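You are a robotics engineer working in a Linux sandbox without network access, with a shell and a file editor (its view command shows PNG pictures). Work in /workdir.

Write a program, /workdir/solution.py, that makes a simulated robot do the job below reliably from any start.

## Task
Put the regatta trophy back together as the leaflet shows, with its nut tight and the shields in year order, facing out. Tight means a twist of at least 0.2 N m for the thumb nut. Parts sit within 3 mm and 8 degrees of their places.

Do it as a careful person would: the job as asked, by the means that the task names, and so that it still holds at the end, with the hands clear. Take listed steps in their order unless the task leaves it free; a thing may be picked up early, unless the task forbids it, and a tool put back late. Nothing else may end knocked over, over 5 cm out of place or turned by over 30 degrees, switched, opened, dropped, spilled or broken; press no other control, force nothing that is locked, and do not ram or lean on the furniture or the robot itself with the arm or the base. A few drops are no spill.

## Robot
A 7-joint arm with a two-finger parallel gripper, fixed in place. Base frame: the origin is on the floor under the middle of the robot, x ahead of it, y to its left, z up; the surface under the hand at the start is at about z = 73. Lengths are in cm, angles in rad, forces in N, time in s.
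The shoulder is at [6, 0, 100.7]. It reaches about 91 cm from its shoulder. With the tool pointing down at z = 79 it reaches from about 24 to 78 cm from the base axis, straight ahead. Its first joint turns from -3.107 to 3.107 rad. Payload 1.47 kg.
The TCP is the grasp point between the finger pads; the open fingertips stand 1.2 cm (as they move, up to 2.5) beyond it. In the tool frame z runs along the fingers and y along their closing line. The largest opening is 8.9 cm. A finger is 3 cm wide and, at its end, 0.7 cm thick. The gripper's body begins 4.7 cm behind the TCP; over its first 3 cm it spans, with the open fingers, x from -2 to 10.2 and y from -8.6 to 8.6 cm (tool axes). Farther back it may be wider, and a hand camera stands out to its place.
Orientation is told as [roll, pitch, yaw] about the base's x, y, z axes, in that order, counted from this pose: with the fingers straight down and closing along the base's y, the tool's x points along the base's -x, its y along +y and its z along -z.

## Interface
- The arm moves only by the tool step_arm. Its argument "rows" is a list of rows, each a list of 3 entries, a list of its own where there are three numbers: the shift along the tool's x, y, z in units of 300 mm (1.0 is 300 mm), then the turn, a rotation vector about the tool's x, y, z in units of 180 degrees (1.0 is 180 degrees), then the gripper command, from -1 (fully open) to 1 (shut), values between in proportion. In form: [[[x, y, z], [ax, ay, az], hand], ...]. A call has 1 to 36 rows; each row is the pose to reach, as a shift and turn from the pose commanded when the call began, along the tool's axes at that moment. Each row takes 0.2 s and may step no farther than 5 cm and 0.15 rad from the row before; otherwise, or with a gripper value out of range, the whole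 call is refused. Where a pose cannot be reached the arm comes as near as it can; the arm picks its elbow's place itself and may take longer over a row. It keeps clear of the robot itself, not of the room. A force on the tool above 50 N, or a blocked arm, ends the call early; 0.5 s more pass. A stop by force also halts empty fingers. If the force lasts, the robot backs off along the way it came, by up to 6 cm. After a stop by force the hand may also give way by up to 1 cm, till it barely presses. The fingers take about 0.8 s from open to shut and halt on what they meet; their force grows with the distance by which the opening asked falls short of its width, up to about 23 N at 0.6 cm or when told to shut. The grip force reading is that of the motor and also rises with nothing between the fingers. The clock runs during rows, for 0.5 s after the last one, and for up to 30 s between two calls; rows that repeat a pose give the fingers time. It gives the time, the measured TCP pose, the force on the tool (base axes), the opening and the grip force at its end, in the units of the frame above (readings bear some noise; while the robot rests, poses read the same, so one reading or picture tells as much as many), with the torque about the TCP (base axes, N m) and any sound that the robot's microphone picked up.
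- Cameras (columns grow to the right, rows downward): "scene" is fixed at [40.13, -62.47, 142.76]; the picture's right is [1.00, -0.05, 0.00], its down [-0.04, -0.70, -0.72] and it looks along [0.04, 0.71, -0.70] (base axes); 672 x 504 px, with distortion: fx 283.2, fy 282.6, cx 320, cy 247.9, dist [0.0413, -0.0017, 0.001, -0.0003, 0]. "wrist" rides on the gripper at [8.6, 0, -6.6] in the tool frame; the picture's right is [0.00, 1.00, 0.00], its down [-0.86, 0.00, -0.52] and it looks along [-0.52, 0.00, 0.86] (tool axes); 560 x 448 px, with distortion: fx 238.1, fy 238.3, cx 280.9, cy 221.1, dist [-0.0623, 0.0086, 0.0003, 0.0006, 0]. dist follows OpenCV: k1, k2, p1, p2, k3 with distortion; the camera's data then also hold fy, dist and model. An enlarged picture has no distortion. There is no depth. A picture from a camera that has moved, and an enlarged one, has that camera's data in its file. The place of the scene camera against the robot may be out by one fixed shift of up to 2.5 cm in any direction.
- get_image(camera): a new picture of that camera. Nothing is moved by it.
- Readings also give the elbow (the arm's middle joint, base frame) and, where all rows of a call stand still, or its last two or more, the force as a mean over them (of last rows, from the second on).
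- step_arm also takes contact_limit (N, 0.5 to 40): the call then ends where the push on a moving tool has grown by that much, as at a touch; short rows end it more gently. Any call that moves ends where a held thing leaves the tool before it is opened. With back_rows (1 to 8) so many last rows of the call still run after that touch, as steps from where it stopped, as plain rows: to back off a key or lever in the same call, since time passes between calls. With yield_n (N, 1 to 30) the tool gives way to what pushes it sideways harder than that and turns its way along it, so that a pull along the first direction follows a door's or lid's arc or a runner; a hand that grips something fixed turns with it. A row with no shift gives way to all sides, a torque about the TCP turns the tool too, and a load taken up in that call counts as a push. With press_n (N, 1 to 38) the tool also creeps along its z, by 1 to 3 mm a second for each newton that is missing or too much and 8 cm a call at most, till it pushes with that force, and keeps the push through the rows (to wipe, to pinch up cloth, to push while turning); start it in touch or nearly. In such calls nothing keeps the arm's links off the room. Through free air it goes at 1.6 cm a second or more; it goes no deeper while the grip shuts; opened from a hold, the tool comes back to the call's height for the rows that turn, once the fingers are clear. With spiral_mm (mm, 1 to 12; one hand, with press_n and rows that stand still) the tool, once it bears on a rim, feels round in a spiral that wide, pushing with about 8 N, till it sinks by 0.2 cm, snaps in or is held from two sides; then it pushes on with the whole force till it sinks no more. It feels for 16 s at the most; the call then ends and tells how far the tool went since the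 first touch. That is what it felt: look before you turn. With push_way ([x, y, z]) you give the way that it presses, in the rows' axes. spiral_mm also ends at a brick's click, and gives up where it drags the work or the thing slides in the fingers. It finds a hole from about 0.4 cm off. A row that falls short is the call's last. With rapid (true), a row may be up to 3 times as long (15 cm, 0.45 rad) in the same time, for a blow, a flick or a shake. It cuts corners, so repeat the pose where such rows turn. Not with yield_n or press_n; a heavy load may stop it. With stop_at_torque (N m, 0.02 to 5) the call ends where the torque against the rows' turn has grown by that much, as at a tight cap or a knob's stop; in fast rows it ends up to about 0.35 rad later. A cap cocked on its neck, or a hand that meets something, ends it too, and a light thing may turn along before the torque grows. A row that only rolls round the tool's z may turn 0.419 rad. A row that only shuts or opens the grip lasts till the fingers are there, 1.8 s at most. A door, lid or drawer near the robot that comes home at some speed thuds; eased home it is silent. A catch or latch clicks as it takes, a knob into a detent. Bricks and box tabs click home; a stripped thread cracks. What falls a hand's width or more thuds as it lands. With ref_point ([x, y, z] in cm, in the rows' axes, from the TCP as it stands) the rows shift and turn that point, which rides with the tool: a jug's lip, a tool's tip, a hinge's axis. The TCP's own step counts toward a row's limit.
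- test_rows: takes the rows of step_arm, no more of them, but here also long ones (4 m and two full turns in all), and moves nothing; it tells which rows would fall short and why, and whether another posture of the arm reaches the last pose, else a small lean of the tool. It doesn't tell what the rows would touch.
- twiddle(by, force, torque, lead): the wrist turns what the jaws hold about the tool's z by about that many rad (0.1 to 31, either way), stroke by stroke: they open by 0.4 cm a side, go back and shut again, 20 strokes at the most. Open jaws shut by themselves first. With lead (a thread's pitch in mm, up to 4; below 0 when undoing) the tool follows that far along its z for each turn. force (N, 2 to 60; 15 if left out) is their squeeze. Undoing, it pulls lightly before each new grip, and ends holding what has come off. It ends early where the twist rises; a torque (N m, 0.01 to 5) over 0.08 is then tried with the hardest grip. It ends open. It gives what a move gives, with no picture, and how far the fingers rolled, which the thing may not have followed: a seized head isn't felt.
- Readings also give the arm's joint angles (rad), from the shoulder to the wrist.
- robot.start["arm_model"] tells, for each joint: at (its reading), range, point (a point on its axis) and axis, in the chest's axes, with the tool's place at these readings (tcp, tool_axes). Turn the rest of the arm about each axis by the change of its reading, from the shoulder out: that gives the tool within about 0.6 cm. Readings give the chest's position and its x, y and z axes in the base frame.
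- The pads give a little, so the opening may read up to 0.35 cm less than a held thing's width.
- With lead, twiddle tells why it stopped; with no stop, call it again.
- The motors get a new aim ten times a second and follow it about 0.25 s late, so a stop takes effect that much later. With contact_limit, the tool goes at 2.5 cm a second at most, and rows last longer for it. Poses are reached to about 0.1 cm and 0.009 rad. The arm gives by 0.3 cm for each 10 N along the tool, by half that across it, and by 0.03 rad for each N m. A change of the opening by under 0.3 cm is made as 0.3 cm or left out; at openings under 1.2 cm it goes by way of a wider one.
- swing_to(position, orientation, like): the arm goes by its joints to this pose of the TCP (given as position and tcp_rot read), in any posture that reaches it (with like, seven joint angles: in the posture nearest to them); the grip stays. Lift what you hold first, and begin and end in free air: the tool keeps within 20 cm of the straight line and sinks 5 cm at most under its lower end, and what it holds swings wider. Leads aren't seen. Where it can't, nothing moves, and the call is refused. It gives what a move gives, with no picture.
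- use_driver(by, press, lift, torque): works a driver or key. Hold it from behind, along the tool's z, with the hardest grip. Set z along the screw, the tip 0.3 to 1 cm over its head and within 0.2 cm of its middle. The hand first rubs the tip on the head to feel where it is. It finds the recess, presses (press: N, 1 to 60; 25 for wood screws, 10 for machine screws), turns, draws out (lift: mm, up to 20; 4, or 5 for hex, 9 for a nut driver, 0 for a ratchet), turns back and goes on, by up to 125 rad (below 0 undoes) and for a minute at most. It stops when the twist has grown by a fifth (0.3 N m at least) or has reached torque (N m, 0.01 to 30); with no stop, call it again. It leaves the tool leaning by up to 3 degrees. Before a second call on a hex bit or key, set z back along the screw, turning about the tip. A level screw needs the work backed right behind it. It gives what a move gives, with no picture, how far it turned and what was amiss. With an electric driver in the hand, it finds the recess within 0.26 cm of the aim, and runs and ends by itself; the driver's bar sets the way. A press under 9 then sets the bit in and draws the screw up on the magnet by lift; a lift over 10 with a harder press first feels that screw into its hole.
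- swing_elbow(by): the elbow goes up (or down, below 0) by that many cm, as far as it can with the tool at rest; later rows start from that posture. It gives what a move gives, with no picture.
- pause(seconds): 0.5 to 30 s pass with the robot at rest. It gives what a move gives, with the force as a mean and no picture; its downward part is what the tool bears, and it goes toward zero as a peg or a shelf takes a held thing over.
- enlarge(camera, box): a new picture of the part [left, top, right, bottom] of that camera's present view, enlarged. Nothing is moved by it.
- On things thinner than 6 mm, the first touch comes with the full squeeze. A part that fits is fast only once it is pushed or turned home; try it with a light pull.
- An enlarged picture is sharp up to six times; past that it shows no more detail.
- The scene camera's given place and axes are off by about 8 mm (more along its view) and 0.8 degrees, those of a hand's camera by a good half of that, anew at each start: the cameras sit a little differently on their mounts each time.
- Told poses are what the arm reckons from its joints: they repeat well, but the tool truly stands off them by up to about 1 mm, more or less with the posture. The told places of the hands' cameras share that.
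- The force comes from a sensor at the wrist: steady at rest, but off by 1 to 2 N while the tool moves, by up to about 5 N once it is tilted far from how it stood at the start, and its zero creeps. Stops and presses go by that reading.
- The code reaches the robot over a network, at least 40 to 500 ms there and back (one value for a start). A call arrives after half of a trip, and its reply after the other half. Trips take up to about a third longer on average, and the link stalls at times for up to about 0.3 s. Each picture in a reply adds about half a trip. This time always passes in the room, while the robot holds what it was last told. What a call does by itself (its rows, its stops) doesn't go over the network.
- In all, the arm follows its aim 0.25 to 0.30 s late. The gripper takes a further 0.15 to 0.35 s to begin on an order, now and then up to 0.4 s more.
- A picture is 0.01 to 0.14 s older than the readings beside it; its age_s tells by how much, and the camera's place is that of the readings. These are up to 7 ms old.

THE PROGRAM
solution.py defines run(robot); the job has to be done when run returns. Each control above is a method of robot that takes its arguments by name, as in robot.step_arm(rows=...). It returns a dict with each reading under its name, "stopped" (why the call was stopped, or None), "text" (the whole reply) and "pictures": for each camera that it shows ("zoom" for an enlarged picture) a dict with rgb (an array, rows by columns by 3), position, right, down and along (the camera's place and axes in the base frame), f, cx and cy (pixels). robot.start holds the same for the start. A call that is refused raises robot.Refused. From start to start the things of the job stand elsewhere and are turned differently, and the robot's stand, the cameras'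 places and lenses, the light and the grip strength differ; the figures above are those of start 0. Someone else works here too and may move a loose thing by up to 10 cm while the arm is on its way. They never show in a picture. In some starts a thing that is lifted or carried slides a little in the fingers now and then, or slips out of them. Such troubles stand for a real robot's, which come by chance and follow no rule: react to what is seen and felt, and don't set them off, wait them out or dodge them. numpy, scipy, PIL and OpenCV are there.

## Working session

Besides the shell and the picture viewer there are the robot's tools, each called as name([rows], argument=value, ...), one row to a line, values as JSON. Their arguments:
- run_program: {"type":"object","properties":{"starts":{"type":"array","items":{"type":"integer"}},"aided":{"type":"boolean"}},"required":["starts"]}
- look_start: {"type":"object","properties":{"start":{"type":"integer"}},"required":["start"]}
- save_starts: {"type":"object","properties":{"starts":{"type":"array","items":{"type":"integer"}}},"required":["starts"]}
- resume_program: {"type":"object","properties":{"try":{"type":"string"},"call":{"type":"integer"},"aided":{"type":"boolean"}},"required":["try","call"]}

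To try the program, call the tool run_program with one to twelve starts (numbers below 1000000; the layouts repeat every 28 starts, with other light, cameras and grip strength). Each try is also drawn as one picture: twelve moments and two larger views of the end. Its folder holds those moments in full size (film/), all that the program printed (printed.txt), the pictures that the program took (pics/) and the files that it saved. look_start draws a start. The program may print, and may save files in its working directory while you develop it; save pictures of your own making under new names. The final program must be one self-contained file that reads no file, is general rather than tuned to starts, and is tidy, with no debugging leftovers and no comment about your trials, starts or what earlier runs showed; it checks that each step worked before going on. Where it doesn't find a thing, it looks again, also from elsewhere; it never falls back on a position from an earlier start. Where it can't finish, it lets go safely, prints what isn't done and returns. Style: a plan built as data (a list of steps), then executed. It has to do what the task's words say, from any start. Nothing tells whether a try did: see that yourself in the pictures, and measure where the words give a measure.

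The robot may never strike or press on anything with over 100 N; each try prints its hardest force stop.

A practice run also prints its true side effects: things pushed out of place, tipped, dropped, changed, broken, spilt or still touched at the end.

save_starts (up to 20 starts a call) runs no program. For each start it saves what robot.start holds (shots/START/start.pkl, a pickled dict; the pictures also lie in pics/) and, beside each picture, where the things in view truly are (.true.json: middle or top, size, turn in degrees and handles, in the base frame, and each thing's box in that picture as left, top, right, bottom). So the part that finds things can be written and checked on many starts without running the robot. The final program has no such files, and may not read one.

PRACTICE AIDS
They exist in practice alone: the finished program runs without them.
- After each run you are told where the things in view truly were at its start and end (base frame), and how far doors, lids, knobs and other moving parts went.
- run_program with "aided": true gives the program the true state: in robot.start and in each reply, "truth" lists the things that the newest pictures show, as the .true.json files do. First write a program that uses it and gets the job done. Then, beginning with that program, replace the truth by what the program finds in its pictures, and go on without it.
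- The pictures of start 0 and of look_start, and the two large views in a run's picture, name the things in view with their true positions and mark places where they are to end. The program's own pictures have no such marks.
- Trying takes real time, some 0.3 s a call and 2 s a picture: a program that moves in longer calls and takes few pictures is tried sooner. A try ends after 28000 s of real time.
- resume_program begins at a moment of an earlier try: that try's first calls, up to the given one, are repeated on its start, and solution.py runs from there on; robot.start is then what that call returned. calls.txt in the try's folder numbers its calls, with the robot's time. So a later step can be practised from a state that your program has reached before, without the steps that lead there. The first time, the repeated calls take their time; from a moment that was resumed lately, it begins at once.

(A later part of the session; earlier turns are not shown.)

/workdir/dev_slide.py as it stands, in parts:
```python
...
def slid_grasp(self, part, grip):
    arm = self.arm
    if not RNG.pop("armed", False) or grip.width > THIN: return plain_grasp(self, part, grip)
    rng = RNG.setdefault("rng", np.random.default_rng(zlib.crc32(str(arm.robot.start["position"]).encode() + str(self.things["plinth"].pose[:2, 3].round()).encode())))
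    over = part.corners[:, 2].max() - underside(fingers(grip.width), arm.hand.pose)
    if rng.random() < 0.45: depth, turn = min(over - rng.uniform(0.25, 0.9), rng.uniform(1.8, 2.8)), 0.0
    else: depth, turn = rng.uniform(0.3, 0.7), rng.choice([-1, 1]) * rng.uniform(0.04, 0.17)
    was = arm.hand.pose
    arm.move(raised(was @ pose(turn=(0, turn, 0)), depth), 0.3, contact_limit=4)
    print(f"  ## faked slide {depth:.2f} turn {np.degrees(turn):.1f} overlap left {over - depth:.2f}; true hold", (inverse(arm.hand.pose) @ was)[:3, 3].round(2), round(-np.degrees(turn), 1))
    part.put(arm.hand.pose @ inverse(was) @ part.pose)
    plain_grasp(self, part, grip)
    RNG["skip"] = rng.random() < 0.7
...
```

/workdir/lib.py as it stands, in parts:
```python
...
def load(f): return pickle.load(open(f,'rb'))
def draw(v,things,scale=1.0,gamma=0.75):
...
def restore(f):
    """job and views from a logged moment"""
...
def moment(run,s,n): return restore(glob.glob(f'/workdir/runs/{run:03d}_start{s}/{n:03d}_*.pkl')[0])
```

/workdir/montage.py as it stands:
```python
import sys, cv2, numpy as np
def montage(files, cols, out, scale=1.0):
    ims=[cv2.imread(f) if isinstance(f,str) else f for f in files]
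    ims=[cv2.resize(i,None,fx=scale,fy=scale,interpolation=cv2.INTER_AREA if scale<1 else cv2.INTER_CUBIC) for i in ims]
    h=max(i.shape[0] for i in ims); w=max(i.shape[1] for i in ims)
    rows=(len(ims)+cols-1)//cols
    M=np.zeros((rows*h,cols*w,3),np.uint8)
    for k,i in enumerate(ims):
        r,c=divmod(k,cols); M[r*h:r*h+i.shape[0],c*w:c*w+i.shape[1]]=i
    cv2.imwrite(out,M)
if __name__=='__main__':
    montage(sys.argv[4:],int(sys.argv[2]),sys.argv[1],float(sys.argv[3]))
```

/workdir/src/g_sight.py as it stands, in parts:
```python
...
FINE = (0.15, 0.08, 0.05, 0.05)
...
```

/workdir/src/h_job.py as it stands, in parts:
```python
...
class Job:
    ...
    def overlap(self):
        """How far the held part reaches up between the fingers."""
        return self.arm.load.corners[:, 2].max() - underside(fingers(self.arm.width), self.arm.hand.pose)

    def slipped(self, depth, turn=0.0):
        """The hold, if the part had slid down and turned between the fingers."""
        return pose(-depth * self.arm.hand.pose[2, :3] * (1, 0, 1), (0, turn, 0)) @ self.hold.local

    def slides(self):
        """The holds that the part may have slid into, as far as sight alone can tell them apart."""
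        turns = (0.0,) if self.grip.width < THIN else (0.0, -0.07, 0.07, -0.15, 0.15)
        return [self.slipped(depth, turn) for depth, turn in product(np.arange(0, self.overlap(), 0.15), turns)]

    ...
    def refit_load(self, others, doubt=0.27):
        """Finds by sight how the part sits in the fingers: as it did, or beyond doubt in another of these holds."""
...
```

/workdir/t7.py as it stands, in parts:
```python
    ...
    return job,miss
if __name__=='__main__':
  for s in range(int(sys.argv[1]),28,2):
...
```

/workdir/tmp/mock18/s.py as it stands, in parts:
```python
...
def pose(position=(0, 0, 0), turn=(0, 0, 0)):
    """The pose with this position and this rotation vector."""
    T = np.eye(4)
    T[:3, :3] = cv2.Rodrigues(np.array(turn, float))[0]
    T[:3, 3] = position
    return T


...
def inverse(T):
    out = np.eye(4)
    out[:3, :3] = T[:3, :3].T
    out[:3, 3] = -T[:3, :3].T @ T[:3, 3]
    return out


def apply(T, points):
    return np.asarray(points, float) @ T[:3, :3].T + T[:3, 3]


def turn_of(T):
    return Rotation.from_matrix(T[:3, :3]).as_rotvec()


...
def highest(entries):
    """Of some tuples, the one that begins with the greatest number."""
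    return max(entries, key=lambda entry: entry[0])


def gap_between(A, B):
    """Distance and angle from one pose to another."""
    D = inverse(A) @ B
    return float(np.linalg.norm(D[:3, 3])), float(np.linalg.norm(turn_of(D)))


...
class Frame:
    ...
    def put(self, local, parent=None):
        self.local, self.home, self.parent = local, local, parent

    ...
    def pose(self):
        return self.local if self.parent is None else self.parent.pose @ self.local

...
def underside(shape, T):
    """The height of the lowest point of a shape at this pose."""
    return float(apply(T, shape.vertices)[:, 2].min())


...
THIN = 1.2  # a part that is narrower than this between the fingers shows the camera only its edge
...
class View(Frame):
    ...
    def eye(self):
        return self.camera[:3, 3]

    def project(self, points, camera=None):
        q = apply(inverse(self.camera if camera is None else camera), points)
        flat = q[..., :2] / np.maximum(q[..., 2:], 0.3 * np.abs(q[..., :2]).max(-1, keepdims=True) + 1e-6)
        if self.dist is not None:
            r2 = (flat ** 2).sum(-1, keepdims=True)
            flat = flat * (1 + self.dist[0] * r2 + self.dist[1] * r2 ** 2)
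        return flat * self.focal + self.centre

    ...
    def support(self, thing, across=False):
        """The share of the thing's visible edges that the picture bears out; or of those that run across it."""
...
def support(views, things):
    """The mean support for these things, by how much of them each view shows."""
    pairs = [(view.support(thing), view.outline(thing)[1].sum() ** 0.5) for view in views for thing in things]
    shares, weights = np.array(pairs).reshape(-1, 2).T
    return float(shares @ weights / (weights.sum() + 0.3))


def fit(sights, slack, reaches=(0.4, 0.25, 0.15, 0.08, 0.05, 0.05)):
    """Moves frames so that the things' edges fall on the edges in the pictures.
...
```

run_program(starts=[18,20,21,11,4,23], aided=true)

```text
start 18: the program ran to its end; ended at 1300 s after 665 calls; force stops 0; side effects: none; picture: runs/020_start18/film.png
truly, at the start (base frame, cm): trophy plinth middle [53.3, 46.6, 80.2], turned 122.0 degrees; round tier middle [30.8, 63.9, 73.9], turned -138.0 degrees; bell foot middle [42.7, 65.8, 73.8], turned -42.0 degrees; column middle [42.6, 40.2, 74.3], turned -170.0 degrees; sea disc middle [23.6, 71.4, 73.6], turned 113.0 degrees; boat hull middle [25.0, 57.5, 74.3], turned -42.0 degrees; mainsail middle [64.6, 27.0, 83.0], turned -40.0 degrees; jib sail middle [73.1, 19.9, 81.3], turned -40.0 degrees; rudder middle [64.1, 19.6, 76.2], turned -40.0 degrees; year shield middle [56.4, 15.9, 76.0], turned -35.0 degrees; year shield middle [42.6, 25.5, 76.0], turned -35.0 degrees; year shield middle [61.0, 12.8, 76.0], turned -35.0 degrees; year shield middle [51.8, 19.1, 76.0], turned -35.0 degrees; year shield middle [47.2, 22.3, 76.0], turned -35.0 degrees; thumb nut middle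 [38.7, 33.7, 73.7], turned -174.0 degrees; shield strip middle [51.8, 19.1, 74.0], turned -35.0 degrees
truly, at the end (base frame, cm): trophy plinth middle [53.3, 46.5, 80.2], turned 121.0 degrees; boat hull middle [53.1, 45.5, 84.9], turned 121.0 degrees; mainsail middle [52.2, 47.0, 91.8], turned 121.0 degrees; jib sail middle [56.4, 40.2, 90.1], turned 122.0 degrees; rudder middle [49.4, 51.6, 85.0], turned 121.0 degrees; year shield middle [61.5, 41.6, 77.4], turned 121.0 degrees; year shield middle [59.3, 45.3, 77.4], turned 121.0 degrees; year shield middle [57.1, 48.9, 77.4], turned 121.0 degrees; year shield middle [54.9, 52.4, 77.4], turned 121.0 degrees; year shield middle [52.7, 56.0, 77.4], turned 121.0 degrees; thumb nut middle [52.7, 46.1, 86.9], turned 147.0 degrees; leaflet middle [66.2, 61.9, 86.3], turned -45.0 degrees; shield strip middle [51.7, 19.0, 74.0], turned -33.0 degrees; sail block middle [65.8, 22.1, 75.2], turned -40.0 degrees

start 20: the program ran to its end; ended at 1143 s after 569 calls; force stops 0; side effects: none; picture: runs/020_start20/film.png
truly, at the start (base frame, cm): trophy plinth middle [41.7, 48.4, 80.2], turned -39.0 degrees; round tier middle [28.0, 74.9, 73.9], turned 140.0 degrees; bell foot middle [13.8, 66.5, 73.8], turned 27.0 degrees; column middle [18.6, 58.1, 74.3], turned -26.0 degrees; sea disc middle [27.1, 64.1, 73.6], turned 30.0 degrees; boat hull middle [13.9, 49.1, 74.3], turned 126.0 degrees; mainsail middle [60.3, 30.2, 83.0], turned -42.0 degrees; jib sail middle [68.6, 22.8, 81.3], turned -42.0 degrees; rudder middle [59.6, 22.8, 76.2], turned -42.0 degrees; year shield middle [51.2, 18.5, 76.0], turned -48.0 degrees; year shield middle [40.0, 31.0, 76.0], turned -48.0 degrees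; year shield middle [54.9, 14.3, 76.0], turned -48.0 degrees; year shield middle [47.5, 22.7, 76.0], turned -48.0 degrees; year shield middle [43.8, 26.8, 76.0], turned -48.0 degrees; thumb nut middle [20.2, 68.9, 73.7], turned -64.0 degrees
truly, at the end (base frame, cm): trophy plinth middle [41.6, 48.2, 80.2], turned -39.0 degrees; round tier middle [42.1, 48.8, 77.3], turned 75.0 degrees; bell foot middle [42.0, 48.8, 79.0], turned -62.0 degrees; column middle [42.1, 48.7, 81.1], turned 64.0 degrees; sea disc middle [42.1, 48.7, 83.0], turned 61.0 degrees; boat hull middle [41.5, 49.4, 84.9], turned -39.0 degrees; mainsail middle [42.8, 48.3, 91.8], turned -39.0 degrees; jib sail middle [36.7, 53.3, 90.1], turned -40.0 degrees; rudder middle [47.0, 44.8, 85.0], turned -39.0 degrees; year shield middle [32.3, 50.1, 77.4], turned -40.0 degrees; year shield middle [35.5, 47.4, 77.4], turned -39.0 degrees; year shield middle [38.7, 44.6, 77.4], turned -39.0 degrees; year shield middle [42.1, 42.1, 77.4], turned -40.0 degrees; year shield middle [45.3, 39.4, 77.4], turned -40.0 degrees; thumb nut middle [42.1, 48.8, 86.9], turned -129.0 degrees; shield strip middle [47.7, 22.8, 74.0], turned -47.0 degrees

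start 21: the program ran to its end; ended at 1303 s after 585 calls; force stops 0; side effects: none; picture: runs/020_start21/film.png
truly, at the start (base frame, cm): trophy plinth middle [38.7, 47.5, 80.2], turned 142.0 degrees; round tier middle [18.7, 67.1, 73.9], turned 144.0 degrees; bell foot middle [23.7, 57.7, 73.8], turned -4.0 degrees; column middle [17.4, 54.6, 74.3], turned -116.0 degrees; sea disc middle [19.5, 44.4, 73.6], turned 166.0 degrees; boat hull middle [5.7, 55.5, 74.3], turned -50.0 degrees; mainsail middle [57.0, 28.9, 83.0], turned -33.0 degrees; jib sail middle [66.4, 22.9, 81.3], turned -33.0 degrees; rudder middle [57.5, 21.5, 76.2], turned -33.0 degrees; year shield middle [47.8, 15.0, 76.0], turned -40.0 degrees; year shield middle [34.9, 25.7, 76.0], turned -40.0 degrees; year shield middle [52.1, 11.4, 76.0], turned -40.0 degrees; year shield middle [43.5, 18.5, 76.0], turned -40.0 degrees; year shield middle [39.2, 22.1, 76.0], turned -40.0 degrees; thumb nut middle [27.6, 65.3, 73.7], turned -174.0 degrees
truly, at the end (base frame, cm): trophy plinth middle [38.7, 47.5, 80.2], turned 142.0 degrees; round tier middle [38.2, 46.9, 77.3], turned -97.0 degrees; bell foot middle [38.3, 46.9, 79.0], turned 141.0 degrees; column middle [38.3, 47.0, 81.1], turned -20.0 degrees; sea disc middle [38.3, 47.0, 83.0], turned -97.0 degrees; boat hull middle [39.0, 46.5, 84.9], turned 142.0 degrees; mainsail middle [57.0, 28.9, 83.0], turned -33.0 degrees; jib sail middle [66.4, 22.9, 81.3], turned -33.0 degrees; rudder middle [44.3, 56.4, 75.6], turned -53.0 degrees; year shield middle [48.1, 45.9, 77.4], turned 142.0 degrees; year shield middle [44.7, 48.5, 77.4], turned 142.0 degrees; year shield middle [41.5, 51.1, 77.4], turned 142.0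 degrees; year shield middle [38.1, 53.7, 77.4], turned 142.0 degrees; year shield middle [34.8, 56.1, 77.4], turned 142.0 degrees; thumb nut middle [38.3, 47.0, 86.9], turned -171.0 degrees; leaflet middle [54.7, 58.6, 86.3], turned -45.0 degrees

start 11: the program ran to its end; ended at 1230 s after 572 calls; force stops 0; side effects: none; picture: runs/020_start11/film.png
truly, at the start (base frame, cm): trophy plinth middle [54.1, 3.9, 80.2], turned -89.0 degrees; round tier middle [42.3, 3.9, 73.9], turned 107.0 degrees; bell foot middle [51.6, 46.8, 73.8], turned 15.0 degrees; column middle [37.9, 42.7, 74.3], turned 151.0 degrees; sea disc middle [51.9, 27.6, 73.6], turned 49.0 degrees; boat hull middle [37.9, 26.8, 74.3], turned 113.0 degrees; mainsail middle [58.4, -17.0, 83.0], turned -81.0 degrees; jib sail middle [60.2, -28.0, 81.3], turned -81.0 degrees; rudder middle [53.2, -22.3, 76.2], turned -81.0 degrees; year shield middle [36.7, -21.7, 76.0], turned -104.0 degrees; year shield middle [40.7, -5.4, 76.0], turned -104.0 degrees; year shield middle [35.4, -27.2, 76.0], turned -104.0 degrees; year shield middle [38.1, -16.3, 76.0], turned -104.0 degrees; year shield middle [39.4, -10.8, 76.0], turned -104.0 degrees; thumb nut middle [31.4, 10.1, 73.7], turned -179.0 degrees; sail block middle [56.1, -21.6, 75.2], turned -81.0 degrees
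truly, at the end (base frame, cm): trophy plinth middle [54.1, 3.9, 80.2], turned -89.0 degrees; round tier middle [54.8, 4.0, 77.3], turned 43.0 degrees; bell foot middle [54.8, 4.0, 79.0], turned -69.0 degrees; column middle [54.8, 3.9, 81.1], turned 107.0 degrees; sea disc middle [54.8, 3.9, 83.0], turned -108.0 degrees; boat hull middle [54.7, 4.8, 84.9], turned -89.0 degrees; mainsail middle [54.8, 3.0, 91.8], turned -89.0 degrees; jib sail middle [54.6, 11.0, 90.1], turned -89.0 degrees; rudder middle [54.9, -2.3, 85.0], turned -88.0 degrees; year shield middle [49.3, 12.2, 77.4], turned -89.0 degrees; year shield middle [49.4, 8.0, 77.4], turned -89.0 degrees; year shield middle [49.5, 3.8, 77.4], turned -89.0 degrees; year shield middle [49.7, -0.4, 77.4], turned -90.0 degrees; year shield middle [49.9, -4.6, 77.4], turned -89.0 degrees; thumb nut middle [54.8, 3.9, 86.9], turned 88.0 degrees; leaflet middle [74.2, 7.5, 86.3], turned -89.0 degrees

start 4: the program ran to its end; ended at 1319 s after 611 calls; force stops 0; side effects: none; picture: runs/020_start4/film.png
truly, at the start (base frame, cm): trophy plinth middle [44.6, 43.5, 80.2], turned 44.0 degrees; round tier middle [28.3, 44.5, 73.9], turned 91.0 degrees; bell foot middle [14.6, 68.8, 73.8], turned -178.0 degrees; column middle [39.0, 60.7, 74.3], turned 68.0 degrees; sea disc middle [14.8, 45.0, 73.6], turned 159.0 degrees; boat hull middle [16.2, 55.1, 74.3], turned 133.0 degrees; mainsail middle [53.9, 30.7, 83.0], turned -29.0 degrees; jib sail middle [63.7, 25.3, 81.3], turned -29.0 degrees; rudder middle [54.9, 23.3, 76.2], turned -29.0 degrees; year shield middle [43.2, 21.0, 76.0], turned -40.0 degrees; year shield middle [30.3, 31.8, 76.0], turned -40.0 degrees; year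 shield middle [47.5, 17.4, 76.0], turned -40.0 degrees; year shield middle [38.9, 24.6, 76.0], turned -40.0 degrees; year shield middle [34.6, 28.2, 76.0], turned -40.0 degrees; thumb nut middle [27.4, 57.4, 73.7], turned -124.0 degrees; shield strip middle [38.9, 24.6, 74.0], turned -40.0 degrees
truly, at the end (base frame, cm): trophy plinth middle [44.6, 43.5, 80.2], turned 44.0 degrees; round tier middle [44.1, 44.0, 77.3], turned 23.0 degrees; bell foot middle [44.1, 44.1, 79.0], turned 91.0 degrees; column middle [44.1, 43.9, 81.1], turned 179.0 degrees; sea disc middle [44.1, 43.9, 83.0], turned -157.0 degrees; boat hull middle [43.5, 43.5, 84.9], turned 44.0 degrees; mainsail middle [44.8, 44.7, 91.8], turned 44.0 degrees; jib sail middle [39.0, 39.2, 90.1], turned 43.0 degrees; rudder middle [48.7, 48.5, 85.0], turned 43.0 degrees; year shield middle [41.7, 34.4, 77.4], turned 44.0 degrees; year shield middle [44.7, 37.3, 77.4], turned 44.0 degrees; year shield middle [47.8, 40.2, 77.4], turned 44.0 degrees; year shield middle [50.7, 43.3, 77.4], turned 44.0 degrees; year shield middle [53.7, 46.1, 77.4], turned 44.0 degrees; thumb nut middle [44.1, 44.0, 86.9], turned 98.0 degrees; sail block middle [56.1, 26.0, 75.2], turned -29.0 degrees

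start 23: the program ran to its end; ended at 1288 s after 641 calls; force stops 0; side effects: none; picture: runs/020_start23/film.png
truly, at the start (base frame, cm): trophy plinth middle [52.6, 12.4, 80.2], turned 3.0 degrees; round tier middle [49.0, 25.0, 73.9], turned -9.0 degrees; bell foot middle [57.7, 44.2, 73.8], turned -147.0 degrees; column middle [32.0, 44.0, 74.3], turned -15.0 degrees; sea disc middle [46.0, 36.4, 73.6], turned -103.0 degrees; boat hull middle [34.2, 19.9, 74.3], turned -83.0 degrees; mainsail middle [53.3, -14.9, 83.0], turned -102.0 degrees; jib sail middle [51.0, -25.8, 81.3], turned -102.0 degrees; rudder middle [46.5, -18.0, 76.2], turned -102.0 degrees; year shield middle [35.1, -20.2, 76.0], turned -90.0 degrees; year shield middle [35.1, -3.4, 76.0], turned -90.0 degrees; year shield middle [35.1, -25.8, 76.0], turned -90.0 degrees; year shield middle [35.1, -14.6, 76.0], turned -90.0 degrees; year shield middle [35.1, -9.0, 76.0], turned -90.0 degrees; thumb nut middle [56.6, 28.1, 73.7], turned 156.0 degrees; sail block middle [49.5, -18.4, 75.2], turned -102.0 degrees
truly, at the end (base frame, cm): trophy plinth middle [52.6, 12.4, 80.2], turned 3.0 degrees; round tier middle [52.6, 13.0, 77.3], turned -2.0 degrees; bell foot middle [52.5, 13.1, 79.0], turned 139.0 degrees; column middle [52.6, 13.0, 81.1], turned 54.0 degrees; sea disc middle [52.6, 13.1, 83.0], turned 102.0 degrees; boat hull middle [51.8, 13.1, 84.9], turned 3.0 degrees; mainsail middle [53.1, -15.8, 83.0], turned -101.0 degrees; jib sail middle [51.0, -26.7, 81.3], turned -101.0 degrees; rudder middle [46.3, -19.0, 76.2], turned -98.0 degrees; year shield middle [44.4, 7.6, 77.4], turned 3.0 degrees; year shield middle [48.7, 7.8, 77.4], turned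 3.0 degrees; year shield middle [52.8, 8.0, 77.4], turned 3.0 degrees; year shield middle [57.1, 8.1, 77.4], turned 3.0 degrees; year shield middle [61.2, 8.3, 77.4], turned 3.0 degrees; thumb nut middle [52.6, 13.1, 86.9], turned -66.0 degrees; leaflet middle [75.6, 7.0, 86.3], turned -90.0 degrees
```

```bash
cd /workdir && for s in 18 20 21 11 4 23; do echo "== $s"; grep -h "faked\|sounded\|trying\|REFUSED\|Stop\|Not done\|together\|Traceback\|spiral" runs/020_start$s/printed.txt | sed 's/step_arm c [0-9]* .*spiral/spiral/; s/overlap left/left/; s/true hold//' | cut -c1-70 | tr '\n' '|' | sed 's/  */ /g; s/| ## /\n/g'; echo; done
```

```text
== 18
 ## faked slide 0.52 turn -8.2 left 2.19; [-0.27 0.01 0.52] 8.2| spiral stopped in row 3: it sank and bears again, or is held from | spiral stopped in row 3: it sank and bears again, or is held from | spiral stopped in row 3: it sank and bears again, or is held from 
faked slide 2.13 turn 0.0 left 0.66; [-0.01 0.03 2.18] -0.0| sounded [-0.07 -0.01 0.03]
faked slide 1.93 turn 0.0 left 0.76; [-0.03 0.05 1.93] -0.0|the red shield has slipped out of the fingers; trying again
faked slide 0.60 turn 7.0 left 2.31; [-0.09 0.07 0.69] -7.0| spiral stopped in row 3: it sank and bears again, or is held from | spiral stopped in row 3: it sank and bears again, or is held from | spiral stopped in row 3: it sank and bears again, or is held from 
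faked slide 1.81 turn 0.0 left 1.00; [-0.44 -0.01 1.76] -0.0| sounded [-0.1 0.05 -0.07]
faked slide 0.62 turn -3.2 left 0.73; [-0. 0.08 0.72] 3.2|the rudder has slipped out of the fingers; trying again
faked slide 0.32 turn 3.3 left 6.16; [-0.13 -0.03 0.3 ] -3.3| spiral |the mainsail does not go in; trying again| sounded [ 0.09 -0. 0.18]
faked slide 2.33 turn 0.0 left 3.95; [-0.57 -0.05 2.28] -0.0|the jib has slipped out of the fingers; trying again|The trophy is together.|
== 20
 ## faked slide 0.65 turn -8.9 left 1.96; [-0.31 0.04 0.56] 8.9|the blue shield has slipped out of the fingers; trying again| spiral stopped in row 3: it sank and bears again, or is held from 
faked slide 0.61 turn -2.7 left 2.21; [ 0.02 -0.07 0.6 ] 2.7| sounded [ 0.06 -0.01 0.52]
faked slide 0.41 turn 6.9 left 2.41; [-0.06 -0.01 0.37] -6.9| spiral stopped in row 3: it sank and bears again, or is held from | spiral stopped in row 3: it sank and bears again, or is held from | spiral stopped in row 3: it sank and bears again, or is held from 
faked slide 2.10 turn 0.0 left 0.75; [-0.01 0.04 2.1 ] -0.0| sounded [ 0.04 0.01 -0.05]
faked slide 0.48 turn 9.5 left 2.30; [-0.09 0.06 0.49] -9.5| spiral |the green shield does not go in; trying again| sounded [-0.15 0.03 0.46]| spiral stopped in row 3: it sank and bears again, or is held from 
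faked slide 0.37 turn 2.7 left 1.05; [ 0.02 -0. 0.45] -2.7| sounded [-0.12 0.01 0.33]
faked slide 2.36 turn 0.0 left 4.23; [0.05 0.04 2.37] -0.0| sounded [ 0.3 -0.02 2.23]
faked slide 2.09 turn 0.0 left 4.22; [-0.52 0. 2.03] -0.0| sounded [-0.55 0.02 1.94]|The trophy is together.|
== 21
 ## faked slide 1.85 turn 0.0 left 0.78; [-1.01 -0.01 1.53] -0.0| sounded [-0.01 -0. 0.03]
faked slide 1.82 turn 0.0 left 0.96; [-0.01 0.07 1.92] -0.0| sounded [-0. -0.01 -0. ]
faked slide 2.45 turn 0.0 left 0.31; [-0.04 0.01 2.47] -0.0|the red shield has slipped out of the fingers; trying again| spiral stopped in row 3: it sank and bears again, or is held from | sounded [-0.12 -0. -0.09]
faked slide 2.07 turn 0.0 left 0.75; [ 0.08 -0.04 2.13] -0.0| spiral |the yellow shield does not go in; trying again| sounded [ 0.03 -0.01 -0.01]
faked slide 2.23 turn 0.0 left 0.57; [-0. -0.03 2.2 ] -0.0| sounded [-0.06 -0. -0. ]| spiral stopped in row 3: it sank and bears again, or is held from 
faked slide 0.69 turn 7.5 left 0.59; [-0.07 0.06 0.65] -7.5| spiral stopped in row 3: the held thing left the tool; the command|the rudder has slipped out of the fingers; trying again|no grip on the rudder serves; trying again|no grip on the rudder serves; trying again|no grip on the rudder serves; trying again|no grip on the rudder serves; trying again|no grip on the rudder serves; trying again|no grip on the rudder serves; trying again|no grip on the rudder serves; trying again|no grip on the rudder serves; trying again|no grip on the rudder serves; trying again|no grip on the rudder serves; trying again|no grip on the rudder serves; trying again|Stopping: too many attempts to slot the rudder have failed.|Not done: rudder, mainsail, jib.|
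== 11
 ## faked slide 1.95 turn 0.0 left 0.66; [-1.12 -0.04 1.57] -0.0| sounded [0.01 0.03 0.06]| spiral stopped in row 3: it sank and bears again, or is held from 
faked slide 2.36 turn 0.0 left 0.42; [-0.01 -0.04 2.33] -0.0| sounded [-0.08 -0. 0.01]
faked slide 0.33 turn 3.4 left 2.51; [0.04 0.02 0.36] -3.4| sounded [-0.01 0.03 0.36]| spiral stopped in row 3: it sank and bears again, or is held from 
faked slide 2.14 turn 0.0 left 0.70; [0.02 0.06 2.18] -0.0| sounded [-0.02 0.01 -0.06]
faked slide 2.29 turn 0.0 left 0.56; [0.01 0.03 2.36] -0.0| sounded [-0.06 0.03 -0.1 ]|the round tier is not where it was; trying again
faked slide 0.53 turn 3.7 left 0.81; [-0. -0.01 0.52] -3.7| sounded [-0.09 -0. -0.04]| spiral stopped in row 3: it sank and bears again, or is held from 
faked slide 0.36 turn 5.4 left 6.15; [-0.12 -0.03 0.4 ] -5.4| spiral |the mainsail does not go in; trying again| sounded [-0.12 -0.01 0.28]
faked slide 2.61 turn 0.0 left 3.60; [0.04 0.02 2.6 ] -0.0| sounded [0.1 0.01 2.53]|The trophy is together.|
== 4
 ## faked slide 0.43 turn -8.1 left 2.22; [-0.25 0.03 0.27] 8.1| REFUSED swing_to it found no way there; nothing moved| sounded [-0.33 -0.01 0.36]| spiral stopped in row 3: it sank and bears again, or is held from 
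faked slide 1.83 turn 0.0 left 0.85; [-0.02 0.09 1.85] -0.0| sounded [-0.01 0.01 0.01]| spiral stopped in row 3: it sank and bears again, or is held from 
faked slide 0.32 turn -7.5 left 2.47; [ 0.09 -0.05 0.37] 7.5| sounded [0.09 0. 0.31]
faked slide 2.15 turn 0.0 left 0.53; [0.01 0.01 2.15] -0.0| sounded [-0.03 0. -0.08]
faked slide 0.35 turn 8.7 left 2.37; [-0.12 0.06 0.38] -8.7| spiral |the green shield does not go in; trying again| sounded [-0.2 -0. 0.41]
faked slide 1.01 turn 0.0 left 0.36; [ 0. -0. 1.04] -0.0| sounded [-0.06 0. 0.04]| spiral stopped in row 3: it sank and bears again, or is held from 
faked slide 0.64 turn -8.4 left 5.92; [0.15 0.05 0.63] 8.4| sounded [ 0.5 -0.01 1.78]| spiral |the mainsail does not go in; trying again| sounded [ 0.22 -0.01 0.65]| spiral |the mainsail does not go in; trying again| sounded [ 0.23 -0.01 0.77]
faked slide 0.67 turn -4.9 left 5.71; [0.11 0.08 0.72] 4.9| sounded [ 0.09 -0. 0.56]|The trophy is together.|
== 23
 ## faked slide 1.95 turn 0.0 left 0.68; [1.06 0.03 1.65] -0.0| sounded [-0.11 -0. -0.01]| spiral stopped in row 3: it sank and bears again, or is held from 
faked slide 2.15 turn 0.0 left 0.58; [ 0.02 -0.01 2.18] -0.0| sounded [-0.06 -0. 0.04]
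faked slide 0.42 turn 2.9 left 2.30; [-0.01 -0.01 0.39] -2.9| sounded [-0.11 -0. 0.54]| spiral stopped in row 3: it sank and bears again, or is held from 
faked slide 0.51 turn 4.3 left 2.23; [-0.02 0.03 0.44] -4.3| spiral stopped in row 3: it sank and bears again, or is held from | spiral stopped in row 3: it sank and bears again, or is held from | spiral stopped in row 3: it sank and bears again, or is held from | spiral stopped in row 3: it sank and bears again, or is held from |the yellow shield does not go in; trying again| sounded [-0.04 0. 0.44]
faked slide 0.33 turn -3.4 left 2.39; [-0. 0.03 0.37] 3.4| sounded [ 0.02 -0.01 0.45]| spiral stopped in row 3: it sank and bears again, or is held from |the round tier is not where it was; trying again
faked slide 0.49 turn -2.3 left 0.81; [-0.03 -0.06 0.47] 2.3| sounded [ 0.01 0.01 -0.02]| spiral |the rudder does not go in; trying again| sounded [-0.02 0.01 -0.1 ]| spiral |the rudder does not go in; trying again| sounded [-0.08 0.02 -0.2 ]| spiral |the rudder does not go in; trying again| sounded [-0.1 0.02 -0.23]| spiral |the rudder does not go in; trying again| sounded [-0.19 0.03 -0.35]| spiral |the rudder does not go in; trying again| sounded [-0.25 0.05 -0.55]| spiral |the rudder does not go in; trying again| sounded [-0.15 0.04 -0.81]| spiral |the rudder does not go in; trying again| sounded [-0.15 0.04 -0.7 ]| spiral stopped in row 3: it sank and bears again, or is held from | spiral stopped in row 3: it sank and bears again, or is held from | spiral stopped in row 3: it sank and bears again, or is held from |no grip on the rudder serves; trying again|no grip on the rudder serves; trying again|no grip on the rudder serves; trying again|no grip on the rudder serves; trying again|Stopping: too many attempts to slot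 the rudder have failed.|Not done: rudder, mainsail, jib.|
```

```bash
cd /workdir && for s in 21 23; do echo "== $s"; awk '/^rudder/{f=1} f' runs/020_start$s/printed.txt | cut -c1-170 | head -24; done
```

```text
== 21
rudder c 508 t 1152.0 cpu 105
  grip w 1.0 lean 0 cost 0.34 rise 6.0 [0.4 0.4 0.  1.8 0.  0.9 0.9]
   centre [ 8.73  0.   -6.76] bias [-0.2   0.02 -0.03]
  108_conf_rudder c 517 [0.81, 0.84] [0.01 0.03 0.  ] [ 0.4 -0.  -1. ] true-off [ 0.1 -0.1  0. ]
  109_conf_rudder c 520 [0.86, 0.85] [ 0.05  0.06 -0.02] [ 0.6  0.  -0.6] true-off [ 0.2 -0.1 -0. ]
  ## faked slide 0.69 turn 7.5 overlap left 0.59; true hold [-0.07  0.06  0.65] -7.5
  spot hull [7.6 0.  2.6] 1.0 short 0.0 lean 1 cost 0.18 rise 6.0 [ 1.1  0.4  0.   1.6  0.   1.2 -1.4]
  110_conf_plinth c 528 [0.91]  true-off [ 0.   0.  -0.1]
  111_held_rudder c 531 [0.65] [-0.03 -0.01  0.01] [-0.1 -0.2 -0.1] w1.01 true-off [ 0.5 -0.3 -0.9]
  112_conf_plinth c 532 [0.84]  true-off [ 0.1  0.  -0.1]
    step_arm c 534 [32.37, 51.97, 94.23] [-0.4, 0.5, 0.5] w 1.01  stopped in row 7: the force on the tool changed by as much as was aske 
    step_arm c 535 [32.51, 51.71, 94.27] [-0.6, 0.7, 1.6] w 0.0 spiral stopped in row 3: the held thing left the tool; the commanded pose is  
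the rudder has slipped out of the fingers; trying again
   MOVED rudder [34.3, 50.6, 89.0] [44.3, 56.4, 75.6] 141.0 -53.0 144 call 536
  113_rank_rudder c 545 [0.65] [(0.65, 44.6, 54.9, 73.6, (0.1), None), (0.58, 42.9, 57.2, 73.6, (0.1), None), (0.56, 47.2, 46.8, 77.1, (0.1), None)] true-off [-0.8 -0.1  
  114_rank_rudder c 556 [0.63] [(0.63, 44.7, 55.1, 73.6, (0.1), None), (0.48, 42.9, 57.2, 73.6, (0.1), None), (-0.07, 42.8, 53.5, 73.6, (0.1), None)] true-off [-0.7 -0.4 
  115_rank_rudder c 568 [0.63] [(0.62, 44.7, 55.1, 73.6, (0.1), None), (0.47, 42.9, 57.2, 73.6, (0.1), None), (-0.04, 42.8, 53.5, 73.6, (0.1), None)] true-off [-0.7 -0.4 
  single_out rudder True [44.7 55.1 73.6] [0.15 0.98 0.08]
rudder c 568 t 1266.0 cpu 114
  drag rudder False
no grip on the rudder serves; trying again
rudder c 569 t 1269.3 cpu 115
  drag rudder False
no grip on the rudder serves; trying again
== 23
rudder c 463 t 899.3 cpu 103
  grip w 1.0 lean 0 cost 0.35 rise 6.0 [-0.4  0.1  0.   2.3  0.   0.8  1.3]
   centre [ 8.68 -0.   -6.79] bias [-0.13  0.03 -0.01]
  100_conf_rudder c 472 [0.82, 0.79] [ 0.05  0.03 -0.02] [-1.4 -0.  -0.3] true-off [ 0.1 -0.1  0. ]
  101_conf_rudder c 475 [0.83, 0.77] [-0.02  0.06  0.01] [ 0.2  0.  -0.5] true-off [ 0.  -0.3 -0. ]
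  ## faked slide 0.49 turn -2.3 overlap left 0.81; true hold [-0.03 -0.06  0.47] 2.3
  spot hull [7.6 0.  2.6] 1.0 short 0.0 lean 1 cost 0.36 rise 6.0 [ 0.2  0.3  0.   1.7 -0.   1.1  0.2]
  102_conf_plinth c 483 [0.78]  true-off [ 0.1 -0.  -0.1]
  103_held_rudder c 486 [0.88] [-0.05  0.    0.01] [-0.5 -0.2  0.5] w1.0 home [-0.09  0.    0.59] [ 0.  -0.2  0. ] true-off [ 0.4 -0.   0.1]
  104_conf_plinth c 487 [0.8]  true-off [ 0.1 -0.  -0.1]
    step_arm c 490 [60.21, 14.26, 93.45] [0.0, -0.8, 0.5] w 1.0  stopped in row 13: the force on the tool changed by as much as was ask 
  105_held_rudder c 495 [0.76] [0.01 0.01 0.06] [ 0.5 -0.3 -0.1] w1.0 home [-0.01  0.   -0.07] [ 0.  10.5  0. ] true-off [-0.1 -0.1  0.1]
   sounded [ 0.01  0.01 -0.02]
    step_arm c 498 [60.3, 13.53, 92.84] [0.2, -0.5, 0.4] w 1.0  stopped in row 4: the force on the tool changed by as much as was aske 
    step_arm c 499 [60.19, 13.36, 92.8] [2.8, 1.4, 5.7] w 1.0 spiral  
   inserted [ 0.1  -0.11  3.81] [2.8, 1.4, 5.7]
the rudder does not go in; trying again
rudder c 500 t 969.0 cpu 107
  spot hull [7.6 0.  2.6] 1.0 short 0.3 lean -10 cost 0.46 rise 6.0 [0.2 0.5 0.  1.4 0.  1.4 0.2]
  106_conf_plinth c 503 [0.81]  true-off [ 0.1 -0.1 -0.1]
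  107_held_rudder c 506 [0.78] [-0.02  0.01 -0.  ] [ 0.4 -0.3 -0. ] w1.0 home [-0.01  0.   -0.07] [ 0.  10.5  0. ] true-off [-0.1 -0.   0.3]
  108_conf_plinth c 507 [0.82]  true-off [ 0.1 -0.1 -0.1]
    step_arm c 510 [60.1, 14.18, 92.94] [0.1, -0.6, 0.5] w 1.0  stopped in row 15: the force on the tool changed by as much as was ask 
  109_held_rudder c 512 [0.77] [0.01 0.01 0.04] [ 0.2 -0.3  0.1] w1.0 home [-0.05  0.01 -0.14] [ 0.4 10.3 -0.1] true-off [-0.1 -0.1  0.2]
```

```bash
cd /workdir && for s in 18 20 21; do grep -B5 "slipped out" runs/020_start$s/printed.txt | cut -c1-150 | grep -v "conf_plinth\|centre"; done | head -42; tail -32 runs/020_start23/printed.txt | cut -c1-150 | grep -v "face\|^rudder\|conf_plinth" | head -16
```

```text
  028_conf_red c 145 [0.82, 0.88] [-0.02  0.06  0.01] [-0.5 -0.   1. ] true-off [-0.  -0.1 -0. ]
  029_conf_red c 148 [0.84, 0.79] [-0.    0.03  0.01] [-0.2  0.  -0.6] true-off [ 0.  -0.1 -0.1]
  ## faked slide 1.93 turn 0.0 overlap left 0.76; true hold [-0.03  0.05  1.93] -0.0
    step_arm c 151 [56.44, 15.96, 84.47] [-0.4, -0.1, 0.2] w 0.0  stopped in row 6: the held thing left the tool; the commanded pose is  
the red shield has slipped out of the fingers; trying again
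--
  097_conf_rudder c 469 [0.83, 0.81] [-0.01  0.01 -0.01] [-1.2 -0.  -0.5] true-off [ 0.1 -0.1  0. ]
  098_conf_rudder c 472 [0.85, 0.78] [ 0.05  0.07 -0.02] [0.9 0.  0. ] true-off [ 0.  -0.2 -0. ]
  ## faked slide 0.62 turn -3.2 overlap left 0.73; true hold [-0.    0.08  0.72] 3.2
    step_arm c 475 [65.11, 18.9, 86.21] [-1.2, 0.1, 0.3] w 0.0  stopped in row 6: the held thing left the tool; the commanded pose is  
the rudder has slipped out of the fingers; trying again
--
  117_conf_jib c 569 [0.88, 0.87] [ 0.06  0.1  -0.01] [0.  0.1 0.3] true-off [ 0.  -0.1 -0. ]
  118_conf_jib c 572 [0.86, 0.88] [ 0.02  0.03 -0.01] [0.2 0.  2. ] true-off [ 0.1 -0.1 -0. ]
  ## faked slide 2.33 turn 0.0 overlap left 3.95; true hold [-0.57 -0.05  2.28] -0.0
    step_arm c 575 [73.55, 19.55, 94.28] [-1.5, -0.3, 0.5] w 0.0  stopped in row 9: the held thing left the tool; the commanded pose is  
the jib has slipped out of the fingers; trying again
  014_conf_blue c 69 [0.9, 0.89] [-0.01 -0.    0.  ] [ 0.2 -0.  -0.1] true-off [ 0. -0.  0.]
  015_conf_blue c 72 [0.91, 0.88] [-0.01 -0.02 -0.  ] [ 0.2 -0.   0.9] true-off [ 0. -0.  0.]
  ## faked slide 0.65 turn -8.9 overlap left 1.96; true hold [-0.31  0.04  0.56] 8.9
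    step_arm c 75 [54.59, 14.63, 83.49] [0.0, 0.2, -0.7] w 0.0  stopped in row 6: the held thing left the tool; the commanded pose is  
the blue shield has slipped out of the fingers; trying again
  029_conf_red c 148 [0.86, 0.84] [-0.05 -0.01  0.01] [-0.4 -0.   0.2] true-off [0.2 0.  0. ]
  030_conf_red c 151 [0.89, 0.72] [0.01 0.01 0.01] [ 0.2 -0.  -0.1] true-off [ 0.1  0.  -0.1]
  ## faked slide 2.45 turn 0.0 overlap left 0.31; true hold [-0.04  0.01  2.47] -0.0
  spot plinth [-8.4 -4.5  3.4] 1.0 short 0.0 lean 0 cost 0.2 rise 4.5 [ 0.8  0.6  0.   1.5 -0.   1.  -1.7]
    swing_to c 156 [51.17, 29.95, 95.31] [-0.1, 0.3, -0.1] w 0.0  the held thing left the tool; the commanded pose is now the measured o ['heard: thud
the red shield has slipped out of the fingers; trying again
--
  111_held_rudder c 531 [0.65] [-0.03 -0.01  0.01] [-0.1 -0.2 -0.1] w1.01 true-off [ 0.5 -0.3 -0.9]
    step_arm c 534 [32.37, 51.97, 94.23] [-0.4, 0.5, 0.5] w 1.01  stopped in row 7: the force on the tool changed by as much as was aske 
    step_arm c 535 [32.51, 51.71, 94.27] [-0.6, 0.7, 1.6] w 0.0 spiral stopped in row 3: the held thing left the tool; the commanded pose is  
the rudder has slipped out of the fingers; trying again
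  133_held_rudder c 621 [0.69] [-0.01 -0.01 -0.  ] [-0.2  0.3 -0.1] w1.0 home [-0.14  0.04 -0.7 ] [ 0.6 -1.7  0.8] true-off [-0.1 -0.7  0.2]
   sounded [-0.15  0.04 -0.7 ]
    step_arm c 623 [46.65, -19.4, 83.37] [-0.1, -0.6, 0.1] w 1.0  stopped in row 15: the force on the tool changed by as much as was ask 
    step_arm c 624 [46.61, -19.28, 82.63] [0.4, -0.5, 0.6] w 1.0 spiral stopped in row 3: it sank and bears again, or is held from two sides;  
    step_arm c 625 [46.62, -19.27, 82.61] [0.7, -0.6, 0.1] w 1.0  stopped in row 3: the force on the tool changed by as much as was aske 
   MOVED mainsail [53.7, -15.2, 83.0] [53.4, -15.6, 83.0] -103.0 -101.0 2 call 626
   MOVED jib sail [51.2, -26.0, 81.3] [51.4, -26.5, 81.3] -103.0 -101.0 0 call 626
   MOVED sail block [49.8, -18.6, 75.2] [49.7, -19.1, 75.2] -103.0 -101.0 0 call 626
    step_arm c 626 [46.54, -19.67, 81.92] [0.1, -1.1, -0.4] w 1.0 spiral stopped in row 3: it sank and bears again, or is held from two sides;  
    step_arm c 627 [46.62, -19.7, 81.89] [0.4, -0.4, -0.5] w 1.0  stopped in row 4: the force on the tool changed by as much as was aske 
    step_arm c 628 [46.2, -19.75, 80.4] [1.1, -0.8, 0.2] w 1.0 spiral stopped in row 3: it sank and bears again, or is held from two sides;  
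   inserted [ 0.38 -0.27  0.9 ] [0.9, -0.7, 0.0]
   MOVED rudder [46.4, -19.0, 77.2] [46.3, -19.0, 76.2] -102.0 -98.0 0 call 630
  134_conf_rudder c 632 [0.56, 0.79] [ 0.02  0.02 -0.25] [-1.6 -1.4  0.6] true-off [-0.1 -0.9  0.3]
no grip on the rudder serves; trying again
no grip on the rudder serves; trying again
```

```bash
cd /workdir && cat > t39.py <<'E'
from lib import *
ims=[]
for a in sys.argv[2:]:
    s,n=a.split(':'); job,vs=moment(int(sys.argv[1]),int(s),int(n)); p=job.arm.load; v=vs[0]; px=v.project(p.corners); x=int(np.median(px[:,0])*1.6)
    ims+=[draw(v,[],1.6)[:700,x-100:x+100],draw(v,[p],1.6)[:700,x-100:x+100]]
cv2.imwrite('tmp/m.png',np.hstack(ims))
E
python t39.py 20 23:103 23:105 21:111 $(ls runs/020_start4/*held_rudder.pkl | tail -1 | sed 's/.*\/0*\([0-9]*\)_held.*/4:\1/')
```

```text
(no output)
```

View /workdir/tmp/m.png

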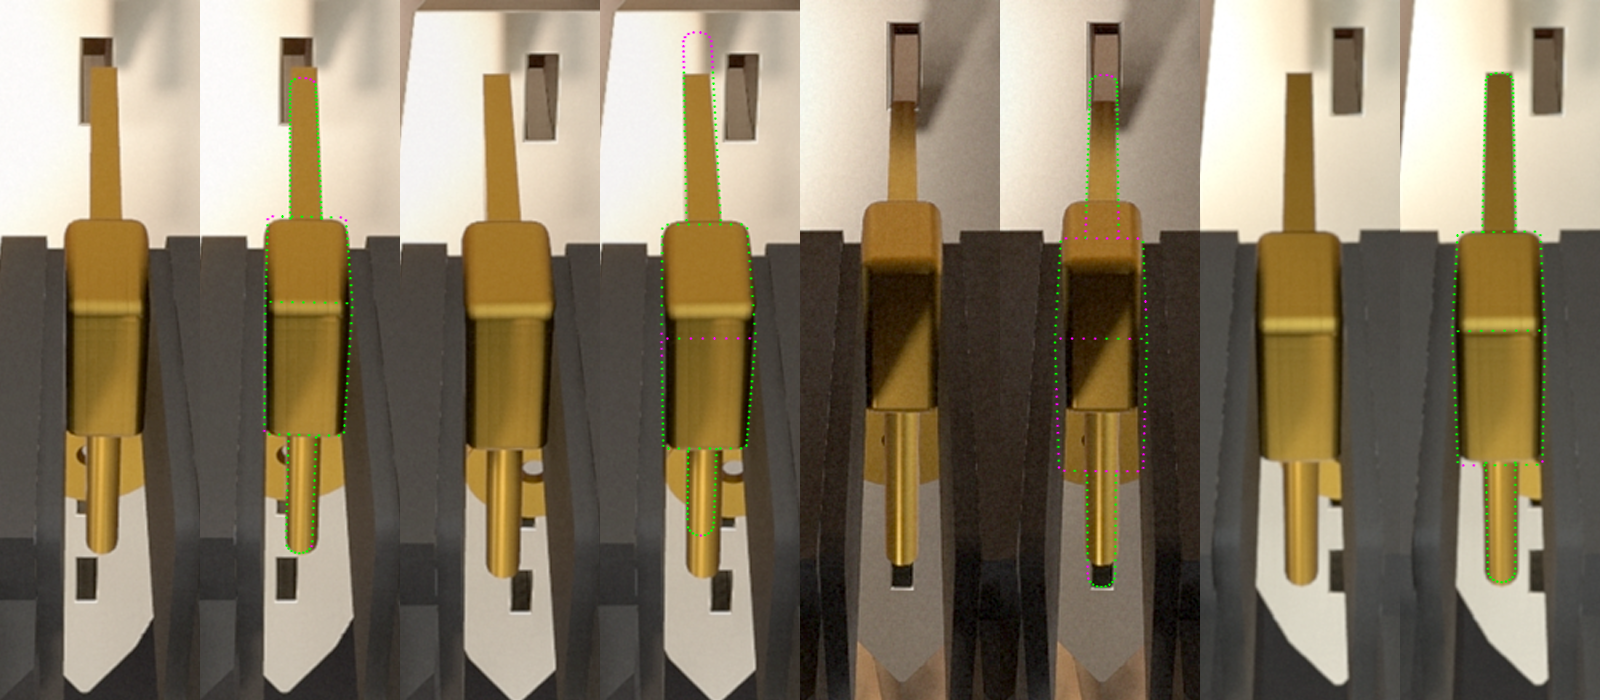

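```bash
cd /workdir && cat > t40.py <<'E'
from lib import *
import re
def cases():
    out=[]
    for d in sorted(glob.glob('runs/020_start*')):
        true=None
        for line in open(d+'/printed.txt'):
            m=re.search(r'true hold \[(.*)\] (\S+)',line)
            if m: true=pose([float(x) for x in m[1].split()],(0,np.radians(float(m[2])),0)); continue
            if 'step_arm' in line or 'swing_to' in line or 'inserted' in line: true=None
            m=re.match(r'\s+(\d+_held_\S+)',line)
            if m and true is not None: out.append((f'{d}/{m[1]}.pkl',true))
    rng=np.random.default_rng(0); plain=[]
    for f in sorted(glob.glob('runs/019_start*/*_held_*.pkl')):
        w=f[:-4].split('_')[-1]
        if w in ('rudder','mainsail','jib') or w in ('blue','white','red','yellow','green') and rng.random()<0.4:
            x=load(f)
            if gap_between(x['hold'][0],np.eye(4))[0]<0.25 and x['grip'][1]<THIN: plain.append((f,None))
    return out,plain
def bench(method,items,label):
    res={}; t0=time.time()
    for f,true in items:
        job,vs=restore(f); p=job.arm.load; hold=job.hold; hand=job.arm.hand
        foot=(0,0,p.shape.vertices[:,2].min())
        if true is None: true=hold.local; hold.put(hold.home,hand)
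        else: true=true.copy(); true[1,3]=0; hold.put(np.eye(4),hand)
        P=hand.pose@true@p.local; job.eye.look=lambda *a: vs[0]
        method(job,vs[0],underside(p.shape,P))
        e=apply(inverse(P),apply(p.pose,foot))-foot; turn=np.degrees(turn_of(inverse(P)@p.pose)[1])
        res.setdefault(p.name.split()[-1],[]).append((abs(e[0])<0.3 and abs(e[2])<0.35 and abs(turn)<3.5,job.unsure,f[9:-4],e[[0,2]].round(1),round(turn)))
    print(label,' '.join(f"{k} {sum(r[0] for r in v)}/{len(v)} (unsure {sum(r[1] for r in v)}, bad&sure {sum(not r[0] and not r[1] for r in v)})" for k,v in sorted(res.items())),f'{(time.time()-t0)/len(items):.1f}s',flush=True)
    return [r for v in res.values() for r in v if not r[0]]
def score(view,part): return view.support(part)+view.support(part,True)
def multi(loose,reaches,dstep,tstep,doubt=0.27,known=False):
    def method(job,view,ground):
        p,hold,hand=job.arm.load,job.hold,job.arm.hand; s=job.grip.slack
        slack=(loose[0],s[1],0.06 if known else loose[0],s[3],loose[1],s[5])
        if known: hold.put(job.slipped(underside(p.shape,p.pose)-ground),hand)
        turns=np.arange(-2,3)*tstep
        if known: others=[job.slipped(underside(p.shape,hand.pose@job.slipped(0,t)@p.local)-ground,t) for t in np.arange(-4,5)*tstep/2]
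        else: others=[job.slipped(d,t) for d in np.arange(0,min(job.overlap(),3.2),dstep) for t in (turns if d<1.2 else (0,))]
        home=hold.home; fit([(view,p)],{hold:s},FINE[1:]); share=score(view,p); tries=[(share+doubt,home,hold.local)]
        for h in others*(share<1.65):
            hold.put(h,hand); fit([(view,p)],{hold:slack},reaches); tries.append((score(view,p),hold.local,hold.local))
        _,hold.home,hold.local=highest(tries); job.unsure=hold.home is not home
    return method
if __name__=='__main__':
    slid_,plain=cases(); k=int(sys.argv[1]); items=(slid_,plain)[k]
    bench(lambda job,v,g: job.refit_load(job.slides()),items,'now')
    bench(multi((0.15,0.04),(0.2,0.15,0.08,0.05,0.05),0.25,0.07),items,'loose')
    bench(multi((0.08,0.025),(0.15,0.08,0.05,0.05),0.2,0.06),items,'mid')
    bench(multi((0.15,0.04),(0.2,0.15,0.08,0.05,0.05),0.25,0.07,0.05,True),items,'known z')
E
(python t40.py 0 > tmp/b0.txt 2>&1 & python t40.py 1 > tmp/b1.txt 2>&1; wait); echo slid; cat tmp/b0.txt; echo plain; cat tmp/b1.txt
```

```text
slid
now jib 3/4 (unsure 3, bad&sure 1) mainsail 2/4 (unsure 2, bad&sure 2) rudder 2/6 (unsure 4, bad&sure 2) shield 20/33 (unsure 22, bad&sure 10) 0.4s
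loose jib 3/4 (unsure 3, bad&sure 1) mainsail 1/4 (unsure 3, bad&sure 1) rudder 3/6 (unsure 6, bad&sure 0) shield 29/33 (unsure 31, bad&sure 2) 0.7s
mid jib 3/4 (unsure 3, bad&sure 1) mainsail 1/4 (unsure 3, bad&sure 1) rudder 3/6 (unsure 6, bad&sure 0) shield 31/33 (unsure 31, bad&sure 2) 0.7s
known z jib 3/4 (unsure 1, bad&sure 0) mainsail 0/4 (unsure 4, bad&sure 0) rudder 4/6 (unsure 6, bad&sure 0) shield 31/33 (unsure 21, bad&sure 0) 0.2s
plain
now jib 15/15 (unsure 0, bad&sure 0) mainsail 18/18 (unsure 0, bad&sure 0) rudder 17/17 (unsure 0, bad&sure 0) shield 37/37 (unsure 0, bad&sure 0) 0.3s
loose jib 15/15 (unsure 0, bad&sure 0) mainsail 17/18 (unsure 1, bad&sure 0) rudder 17/17 (unsure 1, bad&sure 0) shield 37/37 (unsure 1, bad&sure 0) 0.5s
mid jib 15/15 (unsure 0, bad&sure 0) mainsail 17/18 (unsure 1, bad&sure 0) rudder 17/17 (unsure 1, bad&sure 0) shield 37/37 (unsure 1, bad&sure 0) 0.5s
known z jib 15/15 (unsure 0, bad&sure 0) mainsail 16/18 (unsure 11, bad&sure 0) rudder 17/17 (unsure 2, bad&sure 0) shield 36/37 (unsure 7, bad&sure 0) 0.2s
```

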